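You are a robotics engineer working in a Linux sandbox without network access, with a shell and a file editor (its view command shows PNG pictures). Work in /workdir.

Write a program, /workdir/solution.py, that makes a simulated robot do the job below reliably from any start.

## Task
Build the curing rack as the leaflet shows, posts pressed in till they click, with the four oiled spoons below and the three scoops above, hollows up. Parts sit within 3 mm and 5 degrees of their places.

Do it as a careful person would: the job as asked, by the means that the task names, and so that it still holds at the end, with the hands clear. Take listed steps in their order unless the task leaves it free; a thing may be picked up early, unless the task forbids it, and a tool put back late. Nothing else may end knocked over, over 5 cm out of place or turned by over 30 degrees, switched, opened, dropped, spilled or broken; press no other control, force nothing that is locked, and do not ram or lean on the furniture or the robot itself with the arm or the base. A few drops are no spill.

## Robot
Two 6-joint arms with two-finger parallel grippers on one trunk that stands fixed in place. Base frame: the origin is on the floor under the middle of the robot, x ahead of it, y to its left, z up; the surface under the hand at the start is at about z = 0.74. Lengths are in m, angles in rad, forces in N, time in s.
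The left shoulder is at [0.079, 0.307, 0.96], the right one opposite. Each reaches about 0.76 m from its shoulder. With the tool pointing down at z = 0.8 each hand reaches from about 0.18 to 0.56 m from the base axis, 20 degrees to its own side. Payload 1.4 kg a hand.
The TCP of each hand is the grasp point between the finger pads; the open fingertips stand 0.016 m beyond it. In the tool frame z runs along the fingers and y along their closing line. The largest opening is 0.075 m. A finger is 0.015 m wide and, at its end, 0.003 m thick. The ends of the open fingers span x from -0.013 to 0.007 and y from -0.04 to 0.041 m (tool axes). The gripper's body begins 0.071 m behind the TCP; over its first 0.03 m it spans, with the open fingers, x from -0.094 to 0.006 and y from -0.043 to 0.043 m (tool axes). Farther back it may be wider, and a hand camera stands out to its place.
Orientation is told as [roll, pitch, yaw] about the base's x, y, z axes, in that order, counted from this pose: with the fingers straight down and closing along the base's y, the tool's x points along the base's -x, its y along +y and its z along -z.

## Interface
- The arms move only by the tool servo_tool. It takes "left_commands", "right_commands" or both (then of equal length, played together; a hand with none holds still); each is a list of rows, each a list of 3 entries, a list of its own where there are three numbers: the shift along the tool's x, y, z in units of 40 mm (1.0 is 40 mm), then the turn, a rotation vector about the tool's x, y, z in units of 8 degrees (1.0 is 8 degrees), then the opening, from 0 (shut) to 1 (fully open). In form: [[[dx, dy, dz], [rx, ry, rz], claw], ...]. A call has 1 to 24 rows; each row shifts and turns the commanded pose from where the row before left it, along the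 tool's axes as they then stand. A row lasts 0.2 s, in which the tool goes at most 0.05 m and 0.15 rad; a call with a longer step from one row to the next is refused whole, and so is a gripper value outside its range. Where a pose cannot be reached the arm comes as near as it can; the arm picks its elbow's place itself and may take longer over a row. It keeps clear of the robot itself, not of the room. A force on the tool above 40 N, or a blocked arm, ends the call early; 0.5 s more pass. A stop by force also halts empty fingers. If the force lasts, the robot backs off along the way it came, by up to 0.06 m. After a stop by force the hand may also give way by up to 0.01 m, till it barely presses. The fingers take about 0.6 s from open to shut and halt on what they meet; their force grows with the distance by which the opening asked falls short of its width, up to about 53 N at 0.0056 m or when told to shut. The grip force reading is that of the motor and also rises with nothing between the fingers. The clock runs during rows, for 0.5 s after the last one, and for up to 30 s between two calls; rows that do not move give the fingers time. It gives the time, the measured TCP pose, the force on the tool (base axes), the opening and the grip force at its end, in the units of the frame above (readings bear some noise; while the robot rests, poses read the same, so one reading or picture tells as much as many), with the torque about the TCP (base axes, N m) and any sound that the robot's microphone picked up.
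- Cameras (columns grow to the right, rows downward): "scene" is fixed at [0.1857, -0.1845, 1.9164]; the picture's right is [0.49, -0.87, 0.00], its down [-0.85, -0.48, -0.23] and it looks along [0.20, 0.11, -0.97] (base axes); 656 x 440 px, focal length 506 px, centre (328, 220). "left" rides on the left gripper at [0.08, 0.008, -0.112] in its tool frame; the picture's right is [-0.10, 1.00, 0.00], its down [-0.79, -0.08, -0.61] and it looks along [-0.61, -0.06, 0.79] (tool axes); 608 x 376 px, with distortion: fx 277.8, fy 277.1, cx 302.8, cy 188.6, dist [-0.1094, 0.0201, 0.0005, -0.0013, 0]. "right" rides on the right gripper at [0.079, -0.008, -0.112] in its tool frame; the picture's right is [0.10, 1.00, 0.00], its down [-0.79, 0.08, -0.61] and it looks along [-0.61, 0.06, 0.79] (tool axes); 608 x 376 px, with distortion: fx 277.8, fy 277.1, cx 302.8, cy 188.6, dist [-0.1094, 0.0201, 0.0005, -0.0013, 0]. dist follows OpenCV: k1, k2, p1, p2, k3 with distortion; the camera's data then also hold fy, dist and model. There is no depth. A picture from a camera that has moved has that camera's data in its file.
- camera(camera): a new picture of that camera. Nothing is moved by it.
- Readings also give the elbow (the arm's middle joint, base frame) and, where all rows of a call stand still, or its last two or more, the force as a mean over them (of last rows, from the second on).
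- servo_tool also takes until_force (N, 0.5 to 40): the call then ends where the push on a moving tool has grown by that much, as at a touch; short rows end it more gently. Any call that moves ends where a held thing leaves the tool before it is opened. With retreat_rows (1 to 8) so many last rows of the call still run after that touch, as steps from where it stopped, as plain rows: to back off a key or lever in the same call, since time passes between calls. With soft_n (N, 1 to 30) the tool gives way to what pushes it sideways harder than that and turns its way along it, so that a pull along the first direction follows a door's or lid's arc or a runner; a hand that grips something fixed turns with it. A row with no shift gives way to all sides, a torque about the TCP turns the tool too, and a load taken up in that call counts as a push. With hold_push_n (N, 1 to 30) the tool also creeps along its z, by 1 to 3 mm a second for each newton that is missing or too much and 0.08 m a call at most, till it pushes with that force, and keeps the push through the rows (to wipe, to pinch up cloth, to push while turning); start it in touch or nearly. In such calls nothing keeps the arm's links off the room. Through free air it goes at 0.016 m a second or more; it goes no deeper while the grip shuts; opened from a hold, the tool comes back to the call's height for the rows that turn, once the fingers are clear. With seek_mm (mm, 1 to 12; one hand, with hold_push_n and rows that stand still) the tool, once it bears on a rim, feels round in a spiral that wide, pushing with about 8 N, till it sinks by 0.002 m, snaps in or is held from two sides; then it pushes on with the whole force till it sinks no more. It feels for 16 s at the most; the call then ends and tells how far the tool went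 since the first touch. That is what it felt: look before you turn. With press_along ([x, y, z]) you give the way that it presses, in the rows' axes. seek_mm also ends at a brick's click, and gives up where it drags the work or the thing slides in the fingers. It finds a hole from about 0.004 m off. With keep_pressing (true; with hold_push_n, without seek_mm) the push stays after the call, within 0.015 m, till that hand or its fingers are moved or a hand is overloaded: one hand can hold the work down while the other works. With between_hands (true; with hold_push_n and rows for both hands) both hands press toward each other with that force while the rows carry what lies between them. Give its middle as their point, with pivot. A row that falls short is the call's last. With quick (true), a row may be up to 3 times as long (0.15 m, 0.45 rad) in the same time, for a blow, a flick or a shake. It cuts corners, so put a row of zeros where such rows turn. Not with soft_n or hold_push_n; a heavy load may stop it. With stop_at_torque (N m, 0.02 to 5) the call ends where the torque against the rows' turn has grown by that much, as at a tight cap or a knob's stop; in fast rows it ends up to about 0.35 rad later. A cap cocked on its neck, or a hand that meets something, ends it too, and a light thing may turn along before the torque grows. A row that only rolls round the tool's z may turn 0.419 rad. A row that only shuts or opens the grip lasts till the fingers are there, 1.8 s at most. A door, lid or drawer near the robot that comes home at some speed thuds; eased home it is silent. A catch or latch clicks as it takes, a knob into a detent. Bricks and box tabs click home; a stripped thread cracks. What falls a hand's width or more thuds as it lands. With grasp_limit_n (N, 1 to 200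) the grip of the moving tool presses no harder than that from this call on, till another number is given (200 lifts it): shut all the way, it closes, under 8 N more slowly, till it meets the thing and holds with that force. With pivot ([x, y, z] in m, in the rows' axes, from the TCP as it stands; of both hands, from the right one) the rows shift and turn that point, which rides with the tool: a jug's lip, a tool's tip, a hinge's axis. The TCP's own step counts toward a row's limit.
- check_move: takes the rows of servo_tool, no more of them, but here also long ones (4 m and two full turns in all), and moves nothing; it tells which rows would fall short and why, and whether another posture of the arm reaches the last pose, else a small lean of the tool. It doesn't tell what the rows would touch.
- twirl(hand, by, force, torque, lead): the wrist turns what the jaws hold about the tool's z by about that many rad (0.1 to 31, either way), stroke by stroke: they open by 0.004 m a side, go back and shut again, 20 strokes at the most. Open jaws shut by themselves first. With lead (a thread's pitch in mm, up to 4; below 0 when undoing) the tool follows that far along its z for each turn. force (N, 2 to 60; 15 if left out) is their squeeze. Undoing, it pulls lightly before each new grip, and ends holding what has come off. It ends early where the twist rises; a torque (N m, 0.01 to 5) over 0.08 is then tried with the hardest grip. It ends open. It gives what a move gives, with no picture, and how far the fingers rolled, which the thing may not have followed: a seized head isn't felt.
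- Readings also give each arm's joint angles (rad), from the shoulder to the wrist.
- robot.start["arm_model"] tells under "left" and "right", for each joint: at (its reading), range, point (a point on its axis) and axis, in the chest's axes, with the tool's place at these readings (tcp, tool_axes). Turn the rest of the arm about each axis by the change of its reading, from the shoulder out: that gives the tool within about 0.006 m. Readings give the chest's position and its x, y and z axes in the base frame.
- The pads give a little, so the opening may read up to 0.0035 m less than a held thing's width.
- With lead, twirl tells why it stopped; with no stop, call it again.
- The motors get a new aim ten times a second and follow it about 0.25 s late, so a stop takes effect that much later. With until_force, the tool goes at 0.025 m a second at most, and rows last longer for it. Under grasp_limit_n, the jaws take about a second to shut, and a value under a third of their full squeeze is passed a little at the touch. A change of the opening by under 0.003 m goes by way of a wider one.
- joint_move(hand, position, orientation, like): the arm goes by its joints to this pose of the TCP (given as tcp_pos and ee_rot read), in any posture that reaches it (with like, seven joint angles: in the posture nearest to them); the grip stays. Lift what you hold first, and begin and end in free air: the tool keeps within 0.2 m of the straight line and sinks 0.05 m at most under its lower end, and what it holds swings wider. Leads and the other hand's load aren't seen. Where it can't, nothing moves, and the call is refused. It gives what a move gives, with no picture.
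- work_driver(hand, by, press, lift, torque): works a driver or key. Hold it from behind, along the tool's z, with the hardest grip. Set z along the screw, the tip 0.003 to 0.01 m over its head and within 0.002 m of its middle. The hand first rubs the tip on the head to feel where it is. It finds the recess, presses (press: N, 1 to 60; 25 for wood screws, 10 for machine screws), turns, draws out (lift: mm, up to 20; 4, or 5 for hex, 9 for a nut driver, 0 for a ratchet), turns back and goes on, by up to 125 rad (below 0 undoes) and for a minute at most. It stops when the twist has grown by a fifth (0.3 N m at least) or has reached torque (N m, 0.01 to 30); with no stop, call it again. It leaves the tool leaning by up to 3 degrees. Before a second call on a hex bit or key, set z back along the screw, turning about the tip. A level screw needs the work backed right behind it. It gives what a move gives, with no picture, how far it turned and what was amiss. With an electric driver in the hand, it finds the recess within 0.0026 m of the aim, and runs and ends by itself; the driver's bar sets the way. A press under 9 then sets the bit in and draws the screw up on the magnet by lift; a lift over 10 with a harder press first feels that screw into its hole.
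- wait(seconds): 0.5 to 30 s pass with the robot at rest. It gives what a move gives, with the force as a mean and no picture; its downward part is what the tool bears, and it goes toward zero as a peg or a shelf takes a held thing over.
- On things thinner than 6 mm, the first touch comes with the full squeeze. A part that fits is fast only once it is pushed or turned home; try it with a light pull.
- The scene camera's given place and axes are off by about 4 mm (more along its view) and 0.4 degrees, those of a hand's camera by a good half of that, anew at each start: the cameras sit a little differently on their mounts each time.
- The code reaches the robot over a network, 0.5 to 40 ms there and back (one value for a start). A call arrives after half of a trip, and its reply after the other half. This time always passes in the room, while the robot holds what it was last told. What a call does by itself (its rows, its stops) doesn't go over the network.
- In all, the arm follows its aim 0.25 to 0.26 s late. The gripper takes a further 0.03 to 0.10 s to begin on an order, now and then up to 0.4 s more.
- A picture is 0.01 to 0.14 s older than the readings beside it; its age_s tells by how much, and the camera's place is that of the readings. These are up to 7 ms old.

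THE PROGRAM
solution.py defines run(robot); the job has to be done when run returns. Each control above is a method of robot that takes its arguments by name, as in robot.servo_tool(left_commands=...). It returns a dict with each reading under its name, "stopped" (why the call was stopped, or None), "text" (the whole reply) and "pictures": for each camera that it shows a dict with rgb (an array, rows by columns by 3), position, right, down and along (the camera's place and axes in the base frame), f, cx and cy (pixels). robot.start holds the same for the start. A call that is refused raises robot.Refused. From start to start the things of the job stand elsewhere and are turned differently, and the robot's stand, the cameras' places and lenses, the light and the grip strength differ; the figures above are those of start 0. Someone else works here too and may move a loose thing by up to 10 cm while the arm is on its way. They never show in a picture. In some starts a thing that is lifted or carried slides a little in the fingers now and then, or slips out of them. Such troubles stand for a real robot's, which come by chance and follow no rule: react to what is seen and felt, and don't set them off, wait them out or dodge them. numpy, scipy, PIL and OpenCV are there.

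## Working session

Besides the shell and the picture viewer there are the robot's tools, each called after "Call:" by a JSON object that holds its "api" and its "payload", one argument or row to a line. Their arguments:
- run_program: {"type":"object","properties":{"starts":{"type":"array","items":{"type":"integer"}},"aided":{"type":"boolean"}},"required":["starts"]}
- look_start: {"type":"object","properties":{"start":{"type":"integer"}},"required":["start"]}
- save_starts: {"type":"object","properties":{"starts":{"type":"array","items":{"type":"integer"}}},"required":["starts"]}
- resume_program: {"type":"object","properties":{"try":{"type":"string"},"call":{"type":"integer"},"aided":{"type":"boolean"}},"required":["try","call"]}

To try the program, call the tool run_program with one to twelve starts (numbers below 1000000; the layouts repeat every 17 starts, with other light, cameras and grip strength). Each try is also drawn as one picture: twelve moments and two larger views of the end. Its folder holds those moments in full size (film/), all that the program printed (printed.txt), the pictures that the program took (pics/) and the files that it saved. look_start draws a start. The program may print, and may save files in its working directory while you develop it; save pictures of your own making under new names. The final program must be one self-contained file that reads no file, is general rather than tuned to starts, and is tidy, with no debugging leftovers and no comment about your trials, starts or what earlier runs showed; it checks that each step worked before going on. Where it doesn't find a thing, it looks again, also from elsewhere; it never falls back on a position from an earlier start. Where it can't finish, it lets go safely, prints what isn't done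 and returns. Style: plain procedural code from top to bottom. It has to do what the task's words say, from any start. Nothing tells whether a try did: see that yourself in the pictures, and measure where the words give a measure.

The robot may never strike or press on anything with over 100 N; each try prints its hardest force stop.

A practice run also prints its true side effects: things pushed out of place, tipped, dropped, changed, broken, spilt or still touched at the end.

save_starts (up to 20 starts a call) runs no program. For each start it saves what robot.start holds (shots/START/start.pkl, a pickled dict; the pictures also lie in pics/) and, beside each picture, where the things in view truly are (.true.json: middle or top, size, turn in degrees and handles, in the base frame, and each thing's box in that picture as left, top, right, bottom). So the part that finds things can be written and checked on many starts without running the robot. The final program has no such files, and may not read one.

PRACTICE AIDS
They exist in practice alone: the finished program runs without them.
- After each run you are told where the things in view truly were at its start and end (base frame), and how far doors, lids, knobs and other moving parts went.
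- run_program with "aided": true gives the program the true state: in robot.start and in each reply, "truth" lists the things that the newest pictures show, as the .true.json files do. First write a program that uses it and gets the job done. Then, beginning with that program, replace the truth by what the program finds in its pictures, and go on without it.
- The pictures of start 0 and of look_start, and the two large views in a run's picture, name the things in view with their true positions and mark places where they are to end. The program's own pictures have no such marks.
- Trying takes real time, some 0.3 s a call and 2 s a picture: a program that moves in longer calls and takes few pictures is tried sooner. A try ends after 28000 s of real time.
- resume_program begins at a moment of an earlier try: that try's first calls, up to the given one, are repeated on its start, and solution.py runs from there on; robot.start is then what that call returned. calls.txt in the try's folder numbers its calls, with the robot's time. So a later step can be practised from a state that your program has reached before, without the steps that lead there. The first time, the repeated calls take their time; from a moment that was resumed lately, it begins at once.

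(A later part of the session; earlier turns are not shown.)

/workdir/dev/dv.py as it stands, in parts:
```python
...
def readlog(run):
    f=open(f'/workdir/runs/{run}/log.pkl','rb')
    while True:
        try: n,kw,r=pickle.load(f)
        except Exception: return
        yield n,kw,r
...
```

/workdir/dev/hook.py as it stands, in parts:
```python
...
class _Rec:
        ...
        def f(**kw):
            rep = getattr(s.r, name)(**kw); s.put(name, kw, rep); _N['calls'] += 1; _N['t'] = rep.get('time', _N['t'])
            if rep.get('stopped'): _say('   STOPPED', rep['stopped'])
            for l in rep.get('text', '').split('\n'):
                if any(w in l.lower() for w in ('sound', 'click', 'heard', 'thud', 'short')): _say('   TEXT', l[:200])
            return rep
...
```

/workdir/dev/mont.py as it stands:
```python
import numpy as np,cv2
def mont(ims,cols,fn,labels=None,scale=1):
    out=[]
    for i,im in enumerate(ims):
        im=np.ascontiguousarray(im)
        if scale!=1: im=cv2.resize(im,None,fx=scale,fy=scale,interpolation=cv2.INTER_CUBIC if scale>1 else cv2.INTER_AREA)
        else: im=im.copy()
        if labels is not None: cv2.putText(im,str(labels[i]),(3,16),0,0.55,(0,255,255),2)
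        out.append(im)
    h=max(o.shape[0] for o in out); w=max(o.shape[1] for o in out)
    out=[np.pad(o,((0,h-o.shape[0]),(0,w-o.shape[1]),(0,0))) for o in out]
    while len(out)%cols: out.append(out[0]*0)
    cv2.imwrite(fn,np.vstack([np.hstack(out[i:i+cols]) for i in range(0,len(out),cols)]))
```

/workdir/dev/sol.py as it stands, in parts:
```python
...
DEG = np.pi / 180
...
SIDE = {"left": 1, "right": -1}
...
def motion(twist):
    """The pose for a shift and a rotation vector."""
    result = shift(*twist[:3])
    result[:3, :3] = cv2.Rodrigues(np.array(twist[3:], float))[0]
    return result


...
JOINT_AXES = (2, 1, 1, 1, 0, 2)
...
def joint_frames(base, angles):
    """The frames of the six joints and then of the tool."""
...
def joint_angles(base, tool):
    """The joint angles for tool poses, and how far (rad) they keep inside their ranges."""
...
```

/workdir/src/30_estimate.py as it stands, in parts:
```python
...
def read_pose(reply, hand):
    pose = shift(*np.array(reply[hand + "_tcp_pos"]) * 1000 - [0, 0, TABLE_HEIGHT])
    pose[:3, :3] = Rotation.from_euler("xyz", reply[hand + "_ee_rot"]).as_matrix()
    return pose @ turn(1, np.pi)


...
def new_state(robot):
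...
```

```bash
cd /workdir/runs; cat 008_start3/trace.txt | cut -c1-170; ls 008_start3 008_start3/lk | head -40
```

```text
[36 63s] PLAN post [-122.   39.    4.] right at [ 495.5 -456.4   85.6] tilt 30 pinch [ 0.  0. 76.] w 12.0 cost 4.2 direct 
[38 97s]   travel right [ 495.5 -456.4  134.4] True err [ 1.1 -0.4  0.2]
[39 97s]   look right tool [ 0.2  1.4  0.8 -0.1  0.   0.2] post [ 0.  -0.   0.2 -0.  -0.   0. ]
[40 98s]     slide [ 495.5 -456.4  129.6] err [-0.4  1.2 -1.1] [-0.1 -0.2 -0. ] F [-6.2  1.7 -0.3]
[41 101s]     slide [ 495.5 -456.4   85.7] err [ 1.8 -1.9  1.5] [ 0.  -0.2  0. ] F [-1.8  1.2  3. ]
[42 101s]   look right tool [-0.   0.4 -0.8 -0.  -0.1  0. ] post [ 0.1 -0.1 -0.1 -0.1 -0.1 -0. ]
[43 102s]     slide [ 495.7 -456.7   85.7] err [-0.1  0.   0. ] [ 0.2 -0.3 -0.1] F [-0.8  0.8  3.1]
[44 104s]     claw 0 -> 10.7
[45 104s]     slide [ 496.  -456.6   88.8] err [-0.1 -0.2 -2.1] [ 0.  -0.2  0. ] F [ 6.4 -1.3 -1. ]
[46 106s]     slide [ 496.  -456.6  120. ] err [ 0.3  0.3 -2.4] [ 0.1 -0.3 -0.1] F [ 1.2  0.2 -4.7]
[47 106s]   look right tool [ 0.5 -0.5  0.5  0.1  0.1  0.2] post [ 4.4  0.2  1.7  0.1 -2.5  0.1]
[47 106s]  pick True
[50 114s]   travel right [478.2  97.1 113.8] True err [0.4 0.1 0.6]
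[51 114s]   look right tool [-0.9  1.4 -0.5 -0.  -0.2 -0.2] post [-1.   0.1 -0.1  0.   0.7  0. ] board [ 0.2  0.1 -0.  -0.  -0.  -0. ]
[52 116s]     slide [478.2  96.8 107.9] err [-3.7 -3.1 -7. ] [0.1 1.2 0.1] F [10.5 11.  -1.3]
[53 116s]   look right tool [ 2.1  0.5  1.1  0.   0.4 -0.1] post [-0.3 -0.1 -0.1 -0.1  0.1  0. ] board [ 0.1  0.  -0.   0.  -0.   0. ]
[54 118s]     slide [478.4  96.8 102.9] err [ 0.1 -1.1 -0.5] [0.1 0.2 0.1] F [-0.7 -0.6 -2.6]
[55 120s]     slide [478.4  96.8  89.9] err [-0.1  1.2  3.6] [-0.1 -0.2  0. ] F [-7.5 -6.   1.5]
[56 122s]     slide [478.4  96.8 111.9] err [1.6 2.7 3. ] [-0.2 -0.7  0. ] F [ 7.2  6.2 -0.3]
[57 122s]   look right tool [-1.  -1.3 -0.2  0.2 -0.2  0.3] post [-0.2  0.   0.  -0.   0.2 -0. ] board [ 0.1  0.1  0.  -0.  -0.  -0. ]
[58 124s]     slide [478.4  96.6 107.8] err [-2.1 -1.  -2.1] [0.2 0.8 0.2] F [ 9.7 10.   0.4]
[59 124s]   look right tool [ 0.8 -0.7  0.5  0.1  0.1  0. ] post [-0.4 -0.  -0.  -0.1  0.4 -0. ] board [-0. -0.  0. -0.  0. -0.]
[60 126s]     slide [478.3  96.5 102.9] err [-0.2 -0.6 -0.5] [ 0.1 -0.   0.2] F [11.3 10.8 -0.6]
[61 128s]     slide [478.3  96.5  89.9] err [ 0.5 -0.2  3.9] [-0.  -0.4  0.2] F [1.1 1.3 3.2]
[62 130s]     slide [478.3  96.5 111.9] err [2.4 2.3 2.4] [-0.1 -0.9  0.1] F [ 2.5  2.5 -3.1]
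[63 130s]   look right tool [-0.2 -0.2  0.   0.  -0.1  0. ] post [ 0.   0.  -0.1 -0.   0.1  0. ] board [ 0.1  0.   0.  -0.  -0.  -0. ]
[64 132s]     slide [478.3  96.3 108. ] err [-0.9 -2.   0.4] [0.  0.3 0.1] F [ 7.7  7.  -0.2]
[65 132s]   look right tool [-0.3  0.4 -0.2 -0.  -0.1 -0. ] post [-0.1  0.  -0.   0.   0.  -0. ] board [ 0.1  0.1 -0.  -0.  -0.  -0. ]
[66 134s]     slide [478.4  96.2 103. ] err [-1.3 -0.7  1.8] [ 0.1  0.2 -0. ] F [1.2 1.6 2.7]
[67 135s]     slide [478.4  96.2  90. ] err [-0.5 -0.5  5. ] [ 0.   0.3 -0.1] F [-9.4 -8.9  7.8]
[68 138s]     slide [478.4  96.2 112. ] err [-0.3  0.1 -4.9] [-0.  -0.1 -0.2] F [ 0.3 -0.5 -6.7]
[69 138s]   look right tool [ 1.1 -0.5  0.7  0.1  0.2  0. ] post [-0. -0. -0. -0. -0.  0.] board [-8.9  6.8  0.2  0.2  0.2 -0.7]
[70 140s]     slide [487.3 103.4 108.7] err [-6.  -6.6  2.7] [ 0.2  1.9 -0.7] F [-12.4 -11.2  -4.2]
[71 140s]   look right tool [-0.4  0.6 -1.1 -0.1 -0.  -0.1] post [-0. -0. -0. -0. -0.  0.] board [-4.5  2.6  0.4  0.3  0.2 -1.1]
[72 143s]     slide [492.1 106.3 104.9] err [6.  5.7 6.6] [-0.  -1.7  0.5] F [-9.  -9.2 -1.4]
[73 145s]     slide [492.1 106.3  91.9] err [1.6 1.2 4. ] [ 0.  -0.8  0.4] F [-9.8 -9.3  4. ]
[74 147s]     slide [492.1 106.3 113.9] err [ 1.3  1.3 -0.6] [ 0.1 -0.3  0.4] F [-10.8  -9.8   0. ]
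[74 147s]  put False
[76 149s]   travel left [260. 340. 280.] True err [ 0.1  0.2 -0.8]
[79 156s]   travel right [ 260. -340.  280.] True err [-2.  -0.4 -0.9]
008_start3:
calls.txt
ck36.pkl
film
film.png
lk
log.pkl
pics
printed.txt
solution.py
trace.txt

008_start3/lk:
39.jpg
39.pkl
42.jpg
42.pkl
47.jpg
47.pkl
51.jpg
51.pkl
53.jpg
53.pkl
57.jpg
57.pkl
59.jpg
59.pkl
63.jpg
63.pkl
65.jpg
65.pkl
69.jpg
69.pkl
71.jpg
71.pkl
```

View /workdir/runs/008_start1/film.png

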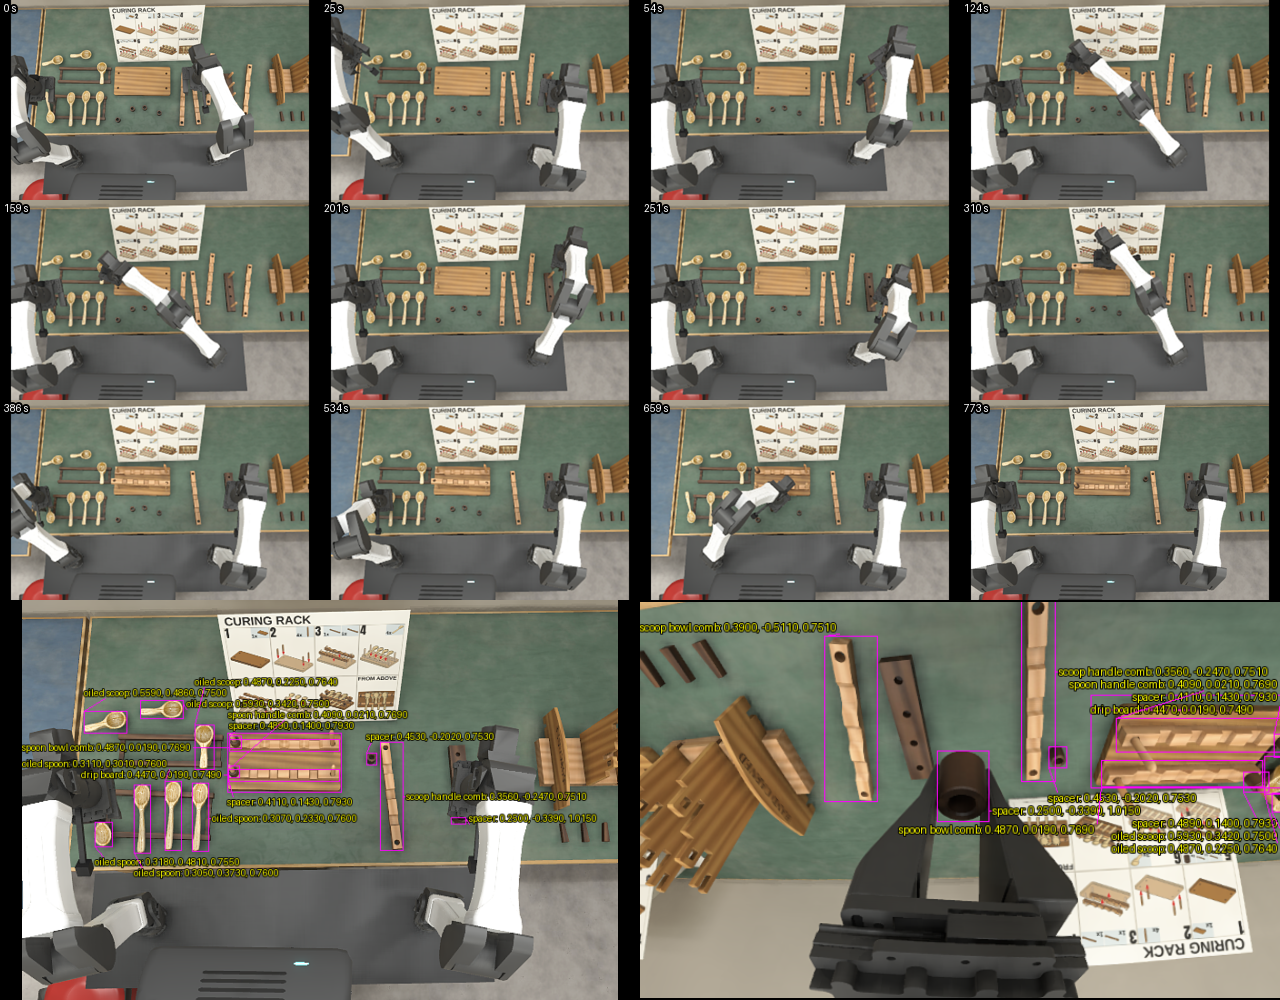

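```bash
cd /workdir/runs; head -125 008_start1/trace.txt | cut -c1-150
```

```text
[36 61s] PLAN post [-122.   39.    4.] right at [ 408.9 -418.7   84.6] tilt 40 pinch [ 0.  0. 76.] w 12.0 cost 7.9 direct 
[38 94s]   travel right [ 408.9 -418.7  133.9] True err [-0.3  0.1 -2.4]
[39 94s]   look right tool [ 0.7  1.2 -0.1 -0.2  0.   0.2] post [-0.  -0.9  0.3 -0.6  0.   0. ]
[40 96s]     slide [ 409.  -418.9  129.1] err [1.6 1.  1.6] [-0.5 -0.3 -0.1] F [ 0.1 -0.3  3.1]
[41 98s]     slide [ 409.  -418.9   84.9] err [-0.2 -0.5  0. ] [ 0.1  0.  -0.2] F [-0.2  0.1  4.1]
[42 98s]   look right tool [-0.5 -0.3 -0.   0.  -0.1  0.2] post [-0. -0. -0.  0.  0.  0.]
[43 100s]     claw 0 -> 10.8
[44 101s]     slide [ 409.1 -419.3   88.2] err [ 0.8 -0.6 -0. ] [ 0.2 -0.5  0.1] F [ 3.9 -1.2 -3.7]
[45 103s]     slide [ 409.1 -419.3  119.4] err [ 1.4 -1.4  0.5] [ 0.3 -0.5 -0.1] F [-0.5  0.6 -3.9]
[46 103s]   look right tool [ 0.6 -0.1  0.2  0.1  0.1  0.1] post [0. 0. 0. 0. 0. 0.]
[46 103s]  pick True
[49 111s]   travel right [491.8 138.1 115.1] True err [-0.1  0.9  0.9]
[50 111s]   look right tool [-1.2  1.3 -0.   0.1 -0.1 -0.2] post [0. 0. 0. 0. 0. 0.] board [ 0.1  0.1 -0.   0.  -0.  -0. ]
[51 113s]     slide [491.9 138.  109.1] err [-3.4 -3.6 -4.8] [-0.8  1.   0.5] F [6.1 4.4 1.1]
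[52 113s]   look right tool [ 0.5  0.6  0.5 -0.   0.1  0. ] post [0. 0. 0. 0. 0. 0.] board [ 0.1  0.1 -0.   0.  -0.  -0. ]
[53 115s]     slide [491.9 137.9 104. ] err [-0.6  0.6 -0.2] [-0.2 -0.1  0.1] F [-3.9 -3.2 -0.8]
[54 117s]     slide [491.9 137.9  91. ] err [ 0.4 -0.7  0.6] [-0.2 -0.1  0.1] F [-6.7 -4.6  3.2]
[55 118s]     slide [491.9 137.9  88. ] err [ 0.2 -0.5  1.7] [-0.2 -0.1  0.1] F [4.  2.9 6. ]
[56 119s]     press [-1.9 -0.4 -2.5  0.1  0.5 -0.1] F [-10.5  -7.1   5.4]
[57 121s]     press [-4.2  0.8 -4.7  0.3  0.8 -0. ] F [ 0.2  2.2 11. ]
[58 122s]    TEXT heard: snap
[58 122s]     press [ -6.    0.9 -10.7   0.4   1.2  -0.1] F [-3.3  0.1 10.3]
[59 124s]     press [ -8.4   2.1 -13.3   0.4   1.6  -0. ] F [ 3.6  4.5 15.1]
[60 125s]     press [-10.7   2.4 -15.4   0.4   1.9   0. ] F [ 5.1  7.7 18.5]
[61 127s]     press [-12.9   2.9 -16.8   0.5   2.7   0.2] F [ 6.   7.7 21.9]
[62 128s]     press [-19.5   4.2 -23.5   0.7   4.    0.1] F [-3.1  1.7 22. ]
[63 130s]     press [-25.5   5.  -24.9   0.6   5.2  -0.2] F [ 8.4  8.9 28.1]
[64 131s]    STOPPED stopped in row 4 (right hand): the arm was blocked; the commanded pose is now the measured one
[64 131s]     press [-15.5   1.3 -10.5  -0.1   3.2  -0.3] F [ 3.   1.6 15.4]
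[65 132s]     claw 19.8 -> 19.5
[66 134s]     slide [483.4 123.2  70.8] err [ -5.4  -5.9 -13.3] [-0.7  1.8  0.7] F [-11.5  -9.8   0. ]
[67 136s]     slide [483.4 123.2 129.4] err [ -3.3  -3.8 -17.5] [-1.   2.3  0.8] F [-3.9 -3.6 -2.5]
[68 136s]   look right tool [ 0.7 -0.4  0.2 -0.   0.   0.1] post [-0.  0.  0.  0.  0.  0.]
[68 136s]  put True
[68 136s] PLAN post [-122.  -39.    4.] right at [ 360.6 -422.    85.5] tilt 30 pinch [ 0.  0. 76.] w 12.0 cost 3.7 direct 
[70 144s]   travel right [ 360.6 -422.   134.3] True err [-1.5 -1.5  1.2]
[71 144s]   look right tool [ 0.  -0.6 -0.3  0.1 -0.   0.2] post [ 0.  0. -0.  0. -0.  0.]
[72 145s]     slide [ 361.5 -423.1  129.3] err [ 0.3 -0.5  0.3] [-0.   0.1 -0.1] F [-2.1  0.2  3.2]
[73 148s]     slide [ 361.5 -423.1   85.5] err [-0.8 -0.1 -1.5] [ 0.  -0.3  0. ] F [-0.1 -0.8  3.2]
[74 148s]   look right tool [ 0.   0.1 -0.  -0.   0.   0. ] post [ 0. -0.  0. -0. -0.  0.]
[75 149s]     slide [ 362.1 -423.4   85.4] err [ 2.6 -0.2 -0.2] [ 0.1 -0.5  0. ] F [-5.5  1.4  1. ]
[76 150s]     claw 0 -> 10.7
[77 151s]     slide [ 364.5 -423.8   88.3] err [ 1.  -0.7 -0.5] [ 0.1 -0.5  0.1] F [ 0.1 -0.2 -5.1]
[78 153s]     slide [ 364.5 -423.8  119.5] err [2.5 0.8 0.6] [-0.  -0.7 -0.1] F [-0.3 -1.4 -3.1]
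[79 153s]   look right tool [ 0.5 -0.2  0.2  0.1  0.1  0.1] post [0. 0. 0. 0. 0. 0.]
[79 153s]  pick True
[82 161s]   travel right [414.8 141.8 115. ] True err [-2.2 -3.1 -6.5]
[83 161s]   look right tool [ 0.7 -1.5  0.5  0.3  0.1  0.1] post [-1.9  0.1  2.  -0.   1.6 -0.1] board [ 0.1 -0.1  0.   0.   0.   0.1]
[84 163s]     slide [414.5 141.3 107.1] err [-1.7 -0.5 -1.1] [-0.3  0.5  0.1] F [8.8 9.3 0.2]
[85 163s]   look right tool [-0.1  0.5  0.1 -0.1  0.  -0. ] post [-0.1  0.2 -0.2  0.1  0.4 -0. ] board [ 0.1 -0.1  0.   0.   0.   0. ]
[86 165s]     slide [414.3 140.8 102.3] err [-1.1  0.2  0.1] [ 0.  -0.3 -0.1] F [ 8.5  9.  -1.5]
[87 167s]     slide [414.3 140.8  89.3] err [2.1 2.  6.2] [ 0.3 -1.  -0.2] F [-5.1 -4.5  1.7]
[88 169s]     slide [414.3 140.8 111.3] err [3.2 2.4 3.6] [ 0.3 -1.1 -0.2] F [ 0.8  0.7 -3.7]
[89 169s]   look right tool [-0.4  2.1  0.5 -0.2  0.  -0.1] post [ 0.3 -0.  -0.2 -0.   0.  -0.1] board [ 0.1  0.   0.   0.  -0.  -0. ]
[90 171s]     slide [414.2 140.5 107.5] err [-2.1  0.   1.6] [-0.2  0.   0. ] F [ 5.7  6.9 -0.8]
[91 171s]   look right tool [-0.6 -0.2 -0.3  0.1 -0.1 -0. ] post [ 0.  -0.1 -0.1 -0.1  0.1 -0.1] board [-0.  0.  0.  0. -0.  0.]
[92 173s]     slide [414.2 140.3 102.6] err [-1.5 -1.6  2.2] [0.  0.3 0.1] F [-2.3 -1.8  1.4]
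[93 175s]     slide [414.2 140.3  89.6] err [ 0.2 -0.3  1.6] [0.  0.  0.1] F [-1.4 -0.8  5.3]
[94 176s]     slide [414.2 140.3  86.6] err [ 0.2 -0.   2.1] [0.  0.  0.1] F [-6.6 -7.   6.8]
[95 177s]     press [-1.6 -0.8 -1.8  0.   0.2 -0. ] F [-3.6 -2.9  7. ]
[96 179s]     press [-3.1 -0.1 -3.3  0.1  0.7  0. ] F [ 1.4  2.3 11.4]
[97 180s]    TEXT heard: snap
[97 180s]     press [-5.3  1.2 -8.4  0.2  1.1  0.1] F [ 1.2  3.  11.6]
[98 181s]     press [ -7.3   0.7 -10.3   0.3   1.6   0.1] F [ 1.8  3.  17.2]
[99 182s]     press [-10.4   1.5 -12.4   0.4   2.    0.1] F [ 3.8  6.6 17.5]
[100 183s]     press [-12.3   2.4 -14.    0.4   2.4   0.1] F [ 5.5  6.7 23.4]
[101 184s]     press [-19.    2.8 -19.3   0.5   3.6   0.2] F [ 0.7  3.1 23. ]
[102 186s]     press [-24.    3.7 -21.1   0.6   4.9   0.1] F [-1.2  0.  27.6]
[103 187s]     press [-35.2   3.9 -23.2   0.6   7.   -0.4] F [-2.3 -0.9 31.8]
[104 191s]     press [-12.4  -0.6  -3.6   0.    2.4  -0.3] F [ -9.7 -10.   -2.2]
[105 192s]     claw 19.6 -> 19.2
[106 194s]     slide [416.7 141.4  92.7] err [ 1.7  0.9 -0.5] [ 0.2 -0.4 -0.1] F [-3.2 -2.8 -1.3]
[107 196s]     slide [416.7 141.4 130.7] err [ 1.   0.6 -3.4] [-0.  -0.2 -0.2] F [ 0.2  0.7 -4.2]
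[108 196s]   look right tool [0.4 0.1 0.4 0.  0.1 0.1] post [-0.4 -0.6 -0.1 -1.4 -1.   0.2]
[108 196s]  put True
[108 196s] PLAN post [122.  39.   4.] right at [ 466.4 -424.5   86. ] tilt 11 pinch [ 0.  0. 76.] w 12.0 cost 0.1 direct 
[110 202s]   travel right [ 466.4 -424.5  134.6] True err [-2.4  0.8 -0.7]
[111 202s]   look right tool [ 0.6 -0.4  0.2 -0.1  0.1  0.1] post [-1.1  1.2  1.2 -0.5 -0.8  3. ]
[112 204s]     slide [ 464.  -422.2  130.8] err [-2.   1.1 -0.4] [0.1 0.6 0.7] F [ 8.7 -2.7  0.1]
[113 206s]     slide [ 464.  -422.2   87.2] err [ 1.4 -0.5  2.3] [ 0.1 -0.3 -0.2] F [-1.2  0.4  1.8]
[114 206s]   look right tool [-0.6 -0.6 -0.2  0.1 -0.1  0.2] post [ 0.   0.5 -0.2  0.1  0.2  1.6]
[115 208s]     slide [ 464.1 -421.8   87.2] err [-0.7 -0.9 -1.3] [ 0.2  0.  -0.1] F [-1.6  0.5  2. ]
[116 210s]     claw 0 -> 10.1
[117 210s]     slide [ 464.3 -421.7   88.3] err [ 1.  -1.2 -0.8] [ 0.1 -0.  -0.3] F [-4.8  1.   0.8]
[118 212s]     slide [ 464.3 -421.7  119.5] err [-0.7 -0.2 -3.3] [ 0.1  0.1 -0.4] F [ 0.2 -1.3 -3.3]
[119 212s]   look right tool [ 0.7  0.6  0.8 -0.   0.2 -0.1] post [ 0.3 -0.6  0.7 -0.6  0.4 -0.1]
[119 212s]  pick True
[121 217s]   travel right [ 487.9 -104.6  112.9] True err [ 0.2 -0.1  0.5]
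[122 217s]   look right tool [-0.5  0.6 -0.2 -0.  -0.1 -0.1] post [ 0.6  0.  -1.1 -0.   0.2 -0.2] board [-0.   0.1  0.   0.   0.  -0. ]
[123 219s]     slide [ 487.3 -105.1  108. ] err [-2.1 -0.4 -2.6] [0.  0.5 0.2] F [ 9.9  4.9 -0.3]
[124 219s]   look right tool [ 0.6  0.3  0.8  0.1  0.2 -0.1] post [ 0.4  0.  -0.6  0.   0.2 -0.3] board [ 0.   0.1  0.   0.  -0.   0. ]
[125 221s]     slide [ 486.8 -105.4  103.7] err [-1.4 -0.3 -1.6] [0.1 0.3 0.4] F [ 9.5  5.3 -0.9]
[126 223s]     slide [ 486.8 -105.4   90.7] err [-0.3 -1.7  4.2] [-0.   0.4  0.1] F [-6.4 -2.2  4.8]
[127 225s]     slide [ 486.8 -105.4  112.7] err [-0.3 -1.  -0.4] [-0.1  0.2 -0. ] F [ 1.1  1.6 -4.1]
[128 225s]   look right tool [-0.1 -0.2  0.3 -0.  -0.   0.2] post [ 0.1 -0.  -0.6 -0.1  0.4 -0.2] board [ 0.1  0.   0.   0.  -0.   0. ]
[129 226s]     slide [ 486.3 -105.8  109.3] err [-0.5 -0.9  0.3] [-0.2  0.1  0.1] F [ 7.   2.5 -1. ]
[130 226s]   look right tool [ 0.  -0.1 -0.1  0.   0.  -0. ] post [ 0.2 -0.  -0.3 -0.   0.1 -0.2] board [ 0. -0.  0.  0. -0. -0.]
[131 228s]     slide [ 485.9 -106.   104.7] err [0.9 0.4 2.1] [-0.  -0.2 -0. ] F [1.6 0.5 1.6]
[132 230s]     slide [ 485.9 -106.    91.7] err [-1.9  0.1  2.9] [-0.1  0.3 -0.2] F [-9.1 -4.   5.5]
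[133 231s]    STOPPED stopped in row 2 (right hand): the force on the tool changed by as much as was asked; the commanded pose now lies on the row's l
[133 231s]     slide [ 485.9 -106.    88.7] err [-1.9 -0.2  6.9] [-0.   0.2 -0.1] F [-1.2 -0.6  2.7]
[134 232s]     press [-0.5  0.4 -0.9 -0.   0.1  0.1] F [-1.3 -1.6  7.1]
[135 233s]     press [-1.  -0.1 -1.8 -0.1  0.3  0.1] F [ 1.5  0.4 12. ]
[136 234s]     press [-1.6 -0.4 -2.3 -0.1  0.3  0. ] F [ 3.8  2.  17.5]
[137 235s]     press [-2.1 -0.5 -3.4 -0.1  0.6  0. ] F [-1.6 -0.5 20.2]
[138 236s]     press [-4.   0.  -5.1 -0.1  1.1  0.1] F [-0.4 -0.7 22.4]
[139 237s]     press [-5.2 -0.1 -6.2 -0.1  1.3  0.1] F [ 2.   0.2 26. ]
[140 238s]     press [-7.3 -0.6 -9.7 -0.1  1.5  0. ] F [ 2.8  1.4 28.3]
[141 238s]     press [ -8.1  -0.1 -11.   -0.1   1.8   0.1] F [ 2.9  0.8 31.7]
[142 239s]     press [ -8.7  -1.1 -11.8  -0.1   1.8   0. ] F [-4.5 -2.3 35.1]
[143 242s]     press [ 0.1  0.5  0.4  0.  -0.2  0.1] F [4.7 1.4 1.8]
[144 244s]     claw 19.1 -> 19.7
[145 244s]     slide [ 483.9 -106.    99. ] err [-0.4  0.1 -1.7] [-0. -0. -0.] F [-0.3 -0.2 -3.8]
[146 246s]     slide [ 483.9 -106.   137. ] err [-0.4  1.  -2.7] [-0.  -0.  -0.1] F [ 0.2 -0.3 -3.4]
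[147 246s]   look right tool [ 0.2 -1.1 -0.   0.  -0.   0.2] post [ 0.3  0.   3.6 -0.4  1.8  0.8]
[147 246s]  put True
[147 246s] PLAN post [122. -39.   4.] right at [ 315.6 -425.    85.8] tilt 11 pinch [ 0.  0. 76.] w 12.0 cost 0.1 direct 
[149 252s]   travel right [ 315.6 -425.   134.4] True err [ 0.1 -0.2  0.6]
[150 252s]   look right tool [ 0.6  1.2  0.1 -0.2  0.1 -0.2] post [-0. -0. -0. -0. -0.  0.]
[151 253s]     slide [ 315.7 -425.2  129.4] err [ 0.2  0.4 -0.3] [-0.1 -0.1  0.1] F [0.6 0.8 2.9]
[152 256s]     slide [ 315.7 -425.2   85.8] err [ 0.1 -0.4  0.3] [-0.1  0.2  0.3] F [-2.3  1.9  1.6]
[153 256s]   look right tool [-0.2  0.1 -0.2 -0.  -0.   0. ] post [-0. -0.  0. -0.  0.  0.]
[154 258s]     claw 0 -> 10.7
[155 258s]     slide [ 315.9 -425.4   89.2] err [ 0.8 -0.9 -0.8] [-0.1 -0.1  0.2] F [ 0.6  0.9 -3.8]
[156 260s]     slide [ 315.9 -425.4  120.4] err [ 1.1 -1.2 -1.6] [-0.1 -0.1  0.2] F [ 1.5  0.2 -3.9]
```

```bash
cd /workdir/dev; cat > lk.py <<'E'
import sys,cv2; from mont import mont
run=sys.argv[1]; ns=sys.argv[2:]
ims=[cv2.imread(f'../runs/{run}/lk/{n}.jpg') for n in ns]
mont(ims,2 if len(ns)<5 else 3,'../v/a.png',ns,1 if len(ns)<5 else .66)
E
python3 lk.py 008_start3 47 53 65 69
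```

```text
(no output)
```

View /workdir/v/a.png

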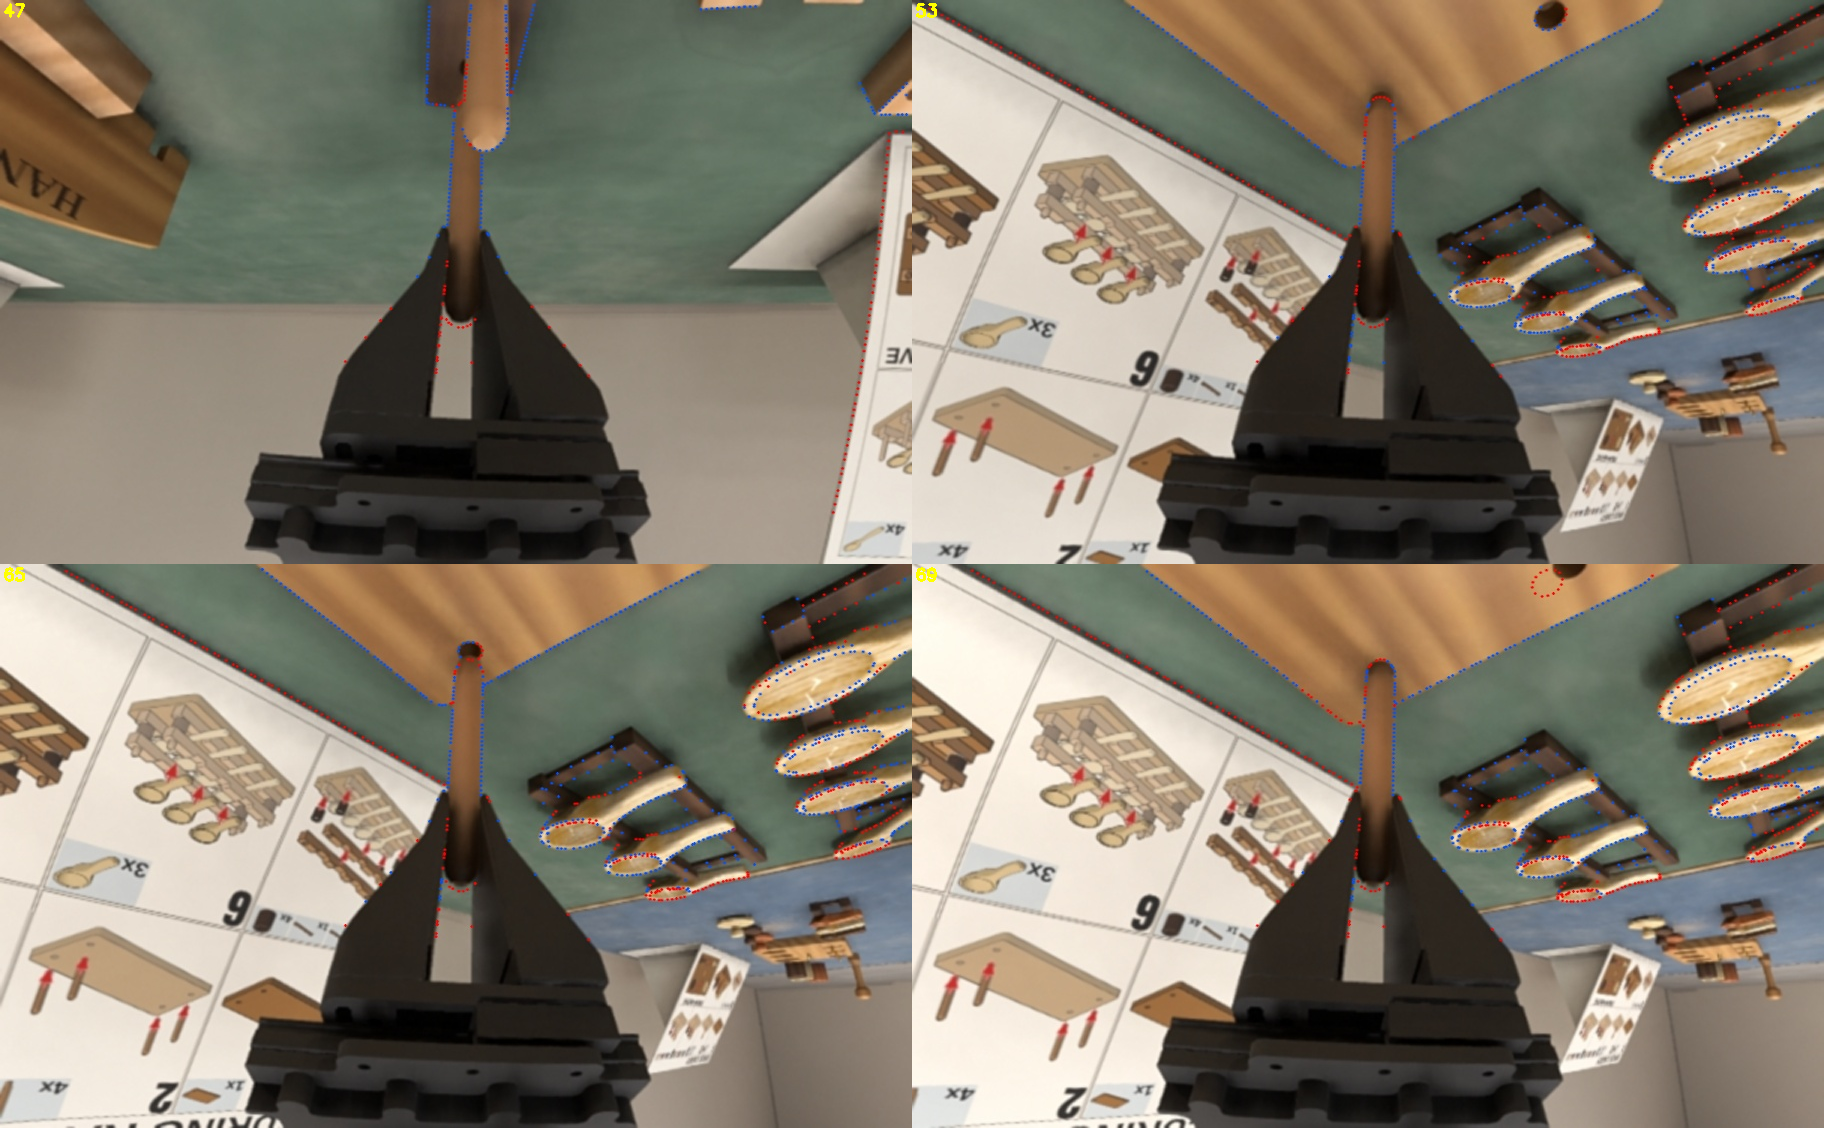

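```bash
cd /workdir/dev; cat > lag.py <<'E'
from dv import *
def calls(run):
    for i,(n,kw,r) in enumerate(readlog(run)):
        if n=='start':
            st=new_state(types.SimpleNamespace(start=r)); C={h:read_pose(r,h) for h in SIDE}; Q={h:joint_angles(st['tools'][h]['base'],C[h])[0] for h in SIDE}; continue
        if n!='servo_tool': continue
        for h in SIDE:
            rows=kw.get(h+'_commands')
            if not rows: continue
            base=st['tools'][h]['base']; path=[C[h]]
            for d,w,c in rows: path.append(path[-1]@motion(np.r_[np.array(d)*40,np.array(w)*8*DEG]))
            C[h]=path[-1]; q=joint_angles(base,read_pose(r,h))[0]; qc=joint_angles(base,np.array(path))[0]
            yield dict(i=i,h=h,qc=qc,q=q,q0=Q[h],r=r,kw=kw,base=base); Q[h]=q
            if r['stopped']: C[h]=read_pose(r,h)
if __name__=='__main__':
    a,b=map(int,sys.argv[2:4])
    for c in calls(sys.argv[1]):
        if a<=c['i']<=b:
            r=c['r'];h=c['h']; P=read_pose(r,h); J=[np.r_[np.cross(f[:3,ax],P[:3,3]-f[:3,3])/1000,f[:3,ax]] for f,ax in zip(joint_frames(c['base'],c['q']),JOINT_AXES)]
            tau=np.array(J)@np.r_[r[h+'_wrist_force'],r[h+'_ft_torque']]
            print(c['i'],len(c['qc'])-1,'dcmd',(c['qc'][-1]-c['qc'][0])/DEG,'dq',(c['q']-c['q0'])/DEG,'lag',(c['qc'][-1]-c['q'])/DEG,'tau',tau)
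E
python3 lag.py 008_start3 36 79; grep -m3 -A22 "heard" ../runs/008_start1/calls.txt | head; python3 -c "
from dv import *
for i,(n,kw,r) in enumerate(readlog('008_start1')):
    if i==58: print(r['text'][:1200]); print(r.keys()); print(r.get('heard'))
"
```

```text
36 18 dcmd [ 19.01 -27.    20.12  -3.67  20.98 -92.36] dq [ 19.08 -26.68  19.37  -2.48  19.91 -90.9 ] lag [ 0.01 -0.37  0.42 -0.75  0.55 -0.63] tau [-0.21 -0.07 -1.24 -0.9   0.08  0.  ]
37 11 dcmd [ -9.15  42.57 -10.46 -51.93  -3.69  -4.53] dq [ -9.15  42.18 -10.3  -51.62  -2.78  -4.73] lag [ 0.01  0.01  0.26 -1.06 -0.37 -0.43] tau [ 0.27  1.11  2.77  1.92 -0.08  0.12]
38 2 dcmd [-0.02 -0.26  0.46 -0.48  0.06  0.53] dq [-0.04 -0.08  0.33 -0.65 -0.05  0.09] lag [ 0.03 -0.17  0.38 -0.89 -0.26  0.02] tau [ 0.18 -0.46 -0.55 -0.21 -0.01  0.02]
40 2 dcmd [-0.13  0.42  0.6  -0.76  0.25 -0.5 ] dq [-0.04  0.02  1.23 -1.2  -0.01 -0.13] lag [-0.06  0.23 -0.25 -0.46  0.01 -0.34] tau [-0.32  0.77  2.22  1.55  0.12  0.1 ]
41 6 dcmd [-0.1   4.34  4.03 -8.55  0.19 -0.1 ] dq [-0.23  4.4   3.41 -7.88  0.02 -0.14] lag [ 0.07  0.17  0.36 -1.13  0.18 -0.3 ] tau [ 0.17 -0.99 -0.09  0.31 -0.06  0.09]
43 3 dcmd [ 0.05  0.33  0.02  0.72 -0.04  0.21] dq [ 0.12  0.    0.53 -0.38  0.16  0.04] lag [ 0.    0.5  -0.15 -0.04 -0.03 -0.14] tau [ 0.22 -1.2  -0.53  0.02 -0.12  0.05]
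44 2 dcmd [0. 0. 0. 0. 0. 0.] dq [-0.01  0.01 -0.   -0.11 -0.13 -0.01] lag [ 0.02  0.49 -0.15  0.07  0.1  -0.13] tau [ 0.01 -1.81 -1.42 -0.44 -0.08  0.01]
45 2 dcmd [ 0.06 -0.84  0.26 -0.34  0.09 -0.1 ] dq [-0.04 -0.2   0.17 -0.13 -0.04 -0.02] lag [ 0.11 -0.15 -0.05 -0.13  0.23 -0.21] tau [ 0.37 -0.36 -1.94 -1.34 -0.09  0.07]
46 6 dcmd [ 0.01 -3.08 -3.24  6.55  0.01  0.02] dq [ 0.14 -3.05 -2.95  5.87  0.12  0.03] lag [-0.01 -0.18 -0.34  0.54  0.12 -0.22] tau [ 0.27  1.9   1.04  0.07 -0.08  0.03]
48 24 dcmd [ 61.3   30.42 -54.13  26.35   5.11  11.01] dq [ 61.41  29.44 -53.31  26.28   4.7   10.17] lag [-0.13  0.8  -1.16  0.6   0.53  0.62] tau [ 0.48 -1.35 -1.12 -0.59 -0.13 -0.04]
49 3 dcmd [ 2.72  1.51 -1.96  0.57  0.22  0.49] dq [ 2.69  1.88 -2.6   0.45  0.41  0.58] lag [-0.09  0.43 -0.52  0.73  0.34  0.52] tau [-0.15  2.2   3.78  3.47  0.04 -0.15]
50 2 dcmd [-0.21  0.57 -0.97  0.51 -0.39  0.47] dq [-0.23  0.85 -1.66  0.96 -0.17  0.36] lag [-0.07  0.14  0.17  0.27  0.12  0.63] tau [-0.31  2.83  4.24  3.73  0.12 -0.15]
52 2 dcmd [-0.12 -1.56  4.68 -4.01  0.13  0.17] dq [-0.07 -1.31  5.58 -3.58  0.09  0.33] lag [-0.12 -0.1  -0.74 -0.16  0.17  0.47] tau [ 0.51 -0.92 -3.19 -3.33 -0.17  0.03]
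54 2 dcmd [-0.13 -0.37  0.44 -1.66 -0.24 -0.48] dq [-0.19 -0.35  0.33 -1.53 -0.01 -0.1 ] lag [-0.07 -0.12 -0.62 -0.29 -0.06  0.09] tau [0.01 1.67 1.19 0.53 0.01 0.  ]
55 7 dcmd [ 0.09  0.64  2.31 -2.71 -0.15 -0.13] dq [ 0.14  0.14  1.89 -2.45 -0.17 -0.  ] lag [-0.12  0.38 -0.21 -0.54 -0.04 -0.03] tau [ 0.52  0.45  2.04  2.21 -0.16 -0.05]
56 7 dcmd [-0.02 -0.73 -4.23  5.28 -0.01 -0.04] dq [-0.02 -0.24 -4.24  4.01 -0.02 -0.04] lag [-0.12 -0.12 -0.19  0.72 -0.04 -0.02] tau [-0.25 -0.86 -2.18 -2.24  0.06  0.01]
58 2 dcmd [ 0.07 -0.42  2.36 -2.02 -0.01 -0.32] dq [ 0.15 -0.01  1.83 -0.36  0.12  0.07] lag [-0.2  -0.53  0.34 -0.94 -0.17 -0.41] tau [ 0.32 -1.65 -3.39 -3.15 -0.12  0.1 ]
60 2 dcmd [-0.04 -0.93  2.64 -3.02 -0.25 -0.26] dq [-0.06 -1.14  3.19 -3.38 -0.09 -0.09] lag [-0.18 -0.32 -0.21 -0.58 -0.33 -0.59] tau [-0.01 -1.35 -3.61 -3.47 -0.02  0.11]
61 7 dcmd [ 0.04  0.88  1.7  -2.5  -0.06 -0.16] dq [-0.04 -0.    2.11 -2.52 -0.09 -0.06] lag [-0.09  0.57 -0.62 -0.56 -0.3  -0.68] tau [ 0.08 -1.89 -1.4  -0.55 -0.01  0.04]
62 7 dcmd [-0.02 -1.08 -3.79  5.07  0.01 -0.  ] dq [ 0.04 -0.22 -4.08  3.78  0.05 -0.04] lag [-0.16 -0.29 -0.33  0.74 -0.33 -0.64] tau [-0.05  1.29  0.1  -0.65  0.01  0.12]
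64 3 dcmd [ 0.01  0.14  1.2  -0.35 -0.03 -0.04] dq [-0.08 -0.13  1.23  0.16 -0.09 -0.04] lag [-0.06 -0.02 -0.36  0.22 -0.28 -0.63] tau [-0.2  -1.02 -2.49 -2.4   0.07  0.1 ]
66 2 dcmd [ 0.06  0.37  0.95 -1.63  0.21 -0.02] dq [ 0.11  0.18  0.58 -0.81  0.15  0.04] lag [-0.11  0.16  0.   -0.6  -0.21 -0.69] tau [ 0.15 -1.65 -1.31 -0.6  -0.06  0.08]
67 7 dcmd [-0.05  0.7   2.11 -3.06 -0.09 -0.05] dq [-0.04  0.64  0.99 -1.58 -0.08 -0.13] lag [-0.12  0.22  1.12 -2.07 -0.22 -0.61] tau [-0.01 -2.49  1.02  2.66  0.01 -0.03]
68 7 dcmd [-0.02 -1.06 -3.85  5.11  0.   -0.01] dq [ 0.02 -0.81 -1.06  1.42 -0.   -0.11] lag [-0.16 -0.02 -1.67  1.62 -0.22 -0.51] tau [-0.39  3.61  2.12  0.43  0.12  0.02]
70 5 dcmd [ -0.05   5.1  -10.04   4.79   0.85   1.5 ] dq [-0.05  4.18 -9.71  7.18  0.44  0.25] lag [-0.16  0.89 -2.   -0.78  0.19  0.75] tau [ 0.34  4.08  5.11  4.19 -0.14 -0.15]
72 6 dcmd [-0.05  3.03 -3.77 -1.71  0.98  1.51] dq [-0.03  3.84 -6.02 -1.7   0.85  1.91] lag [-0.17  0.08  0.25 -0.79  0.32  0.34] tau [-0.22  2.22  3.22  3.1   0.02 -0.18]
73 9 dcmd [ 0.01 -1.09  6.05 -3.28 -0.37 -0.71] dq [-0.02 -1.71  6.61 -3.97 -0.05 -0.08] lag [-0.15  0.7  -0.31 -0.1   0.   -0.28] tau [-0.02 -0.6   1.87  2.83 -0.02 -0.06]
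74 6 dcmd [-0.02  0.44 -5.65  5.97 -0.02 -0.02] dq [ 0.02  1.36 -6.77  5.94  0.06  0.06] lag [-0.19 -0.22  0.82 -0.07 -0.07 -0.36] tau [ 0.19  1.39  2.94  3.24 -0.04 -0.09]
75 2 dcmd [-0.75  0.73  0.34 -0.33 -2.12  1.77] dq [-0.75  0.39  0.46 -0.47 -2.    1.97] lag [-0.09 -0.06  0.4  -0.41 -0.38  0.61] tau [ 0.18 -0.35 -0.19  0.3  -0.03 -0.06]
76 2 dcmd [ 0.02 -0.22  0.01 -0.   -0.2  -0.01] dq [ 0.18  0.07  0.04 -0.01 -0.01  0.3 ] lag [-0.25 -0.35  0.38 -0.41 -0.57  0.31] tau [-0.21 -0.19 -0.45 -0.13  0.26 -0.11]
77 24 dcmd [-54.46 -79.11  72.46  27.64  -3.67  -7.88] dq [-54.28 -79.43  73.4   27.15  -3.35  -7.47] lag [-0.37  0.11 -0.12  0.43 -0.4  -0.76] tau [-0.04 -0.16 -0.49 -0.35  0.03  0.06]
78 1 dcmd [0. 0. 0. 0. 0. 0.] dq [ 0.2  -0.01 -0.02  0.03  0.13  0.08] lag [-0.57  0.12 -0.11  0.4  -0.53 -0.84] tau [-0.13 -0.01 -0.92 -0.91  0.05  0.1 ]
79 2 dcmd [-0.55  0.41 -0.44  0.03 -0.4  -0.61] dq [-0.53  0.09  0.    0.03 -0.09 -0.52] lag [-0.59  0.44 -0.55  0.41 -0.83 -0.93] tau [ 0.39  0.46  1.48  0.7  -0.34  0.17]
time: 122.4
left_tcp_pos: [0.2635, 0.3383, 1.0224]
left_ee_rot: [-0.011, -0.192, 0.187]
left_wrist_force: [1.5, -0.5, 0.3]
left_ft_torque: [-0.04, -0.04, 0.01]
left_gripper_width: 0.0754
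left_grasp_force: 0.1
left_joint angles: [-0.194, -0.239, 0.0, 1.85, 1.339, 1.559, -0.007]
left_elbow: [0.0165, 0.2904, 1.2176]
right_tcp_pos: [0.4894, 0.1292, 0.8201]
right_ee_rot: [0.063, -0.674, 1.239]
right_wrist_force: [-3.3, 0.1, 10.3]
right_ft_torque: [0.33, -0.19, -0.03]
right_gripper_width: 0.0108
right_grasp_force: 57.2
right_joint angles: [0.714, 1.143, 0.0, 0.787, 0.635, 1.196, -0.436]
right_elbow: [0.2577, -0.1299, 1.0699]
right joints allow a turn about the tool's z of: [2.443, -1.571]
chest position: [0.0001, -0.0001, 0.96]
chest axes: [[1.0, 0.0, 0.0002], [0.0, 1.0, 0.0], [-0.0002, 0.0, 1.0]]
heard: snap
dict_keys(['stopped', 'text', 'time', 'left_tcp_pos', 'left_ee_rot', 'left_wrist_force', 'left_ft_torque', 'left_gripper_width', 'left_grasp_force', 'left_joint angles', 'left_elbow', 'right_tcp_pos', 'right_ee_rot', 'right_wrist_force', 'right_ft_torque', 'right_gripper_width', 'right_grasp_force', 'right_joint angles', 'right_elbow', "right joints allow a turn about the tool's z of", 'chest position', 'chest axes', 'heard', 'truth', 'pictures'])
snap
```

```bash
cd /workdir/dev; cat > plot.py <<'E'
import numpy as np,cv2
def scatter(x,y,title='',c=None,size=(420,300),xl=None,yl=None):
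    im=np.full((size[1],size[0],3),255,'u1'); x=np.array(x,float); y=np.array(y,float)
    xl=xl or (x.min(),x.max()); yl=yl or (y.min(),y.max())
    f=lambda a,b:(int(30+(np.clip(a,*xl)-xl[0])/(xl[1]-xl[0]+1e-9)*(size[0]-40)),int(size[1]-20-(np.clip(b,*yl)-yl[0])/(yl[1]-yl[0]+1e-9)*(size[1]-40)))
    for t in np.linspace(*xl,5): cv2.line(im,f(t,yl[0]),f(t,yl[1]),(220,)*3); cv2.putText(im,f'{t:.2g}',(f(t,yl[0])[0]-12,size[1]-5),0,.35,(0,0,0))
    for t in np.linspace(*yl,5): cv2.line(im,f(xl[0],t),f(xl[1],t),(220,)*3); cv2.putText(im,f'{t:.2g}',(1,f(xl[0],t)[1]),0,.35,(0,0,0))
    for i,(a,b) in enumerate(zip(x,y)): cv2.circle(im,f(a,b),2,[(200,0,0),(0,0,220),(0,160,0),(0,160,220)][int(c[i])%4] if c is not None else (200,0,0),-1)
    cv2.putText(im,title,(35,14),0,.45,(0,0,0)); return im
E
cat > t.py <<'E'
from lag import *; from plot import *
D=[c for c in calls('008_start1') if c['i']>36]
prev={}; R=[]
for c in D:
    lag=(c['qc'][-1]-c['q'])/DEG; l0=(c['qc'][0]-c['q0'])/DEG; d=(c['qc'][-1]-c['qc'][0])/DEG
    if abs(c['r'][c['h']+'_wrist_force'][2])<6 and not c['r']['stopped'] and abs(d).max()<12: R.append(np.r_[d,lag,l0,len(c['qc'])-1,c['h']=='left'])
R=np.array(R); ims=[]
for j in range(6): ims.append(scatter(R[:,j],R[:,6+j]-R[:,12+j],f'joint {j} dlag vs dcmd (red: <=3 rows)',R[:,18]<=3,xl=(-6,6),yl=(-2,2)))
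for j in range(6): ims.append(scatter(R[:,j],R[:,6+j],f'joint {j} lag vs dcmd (red: left)',R[:,19],xl=(-6,6),yl=(-2,2)))
mont(ims,3,'../v/a.png')
E
python3 t.py
```

```text
(no output)
```

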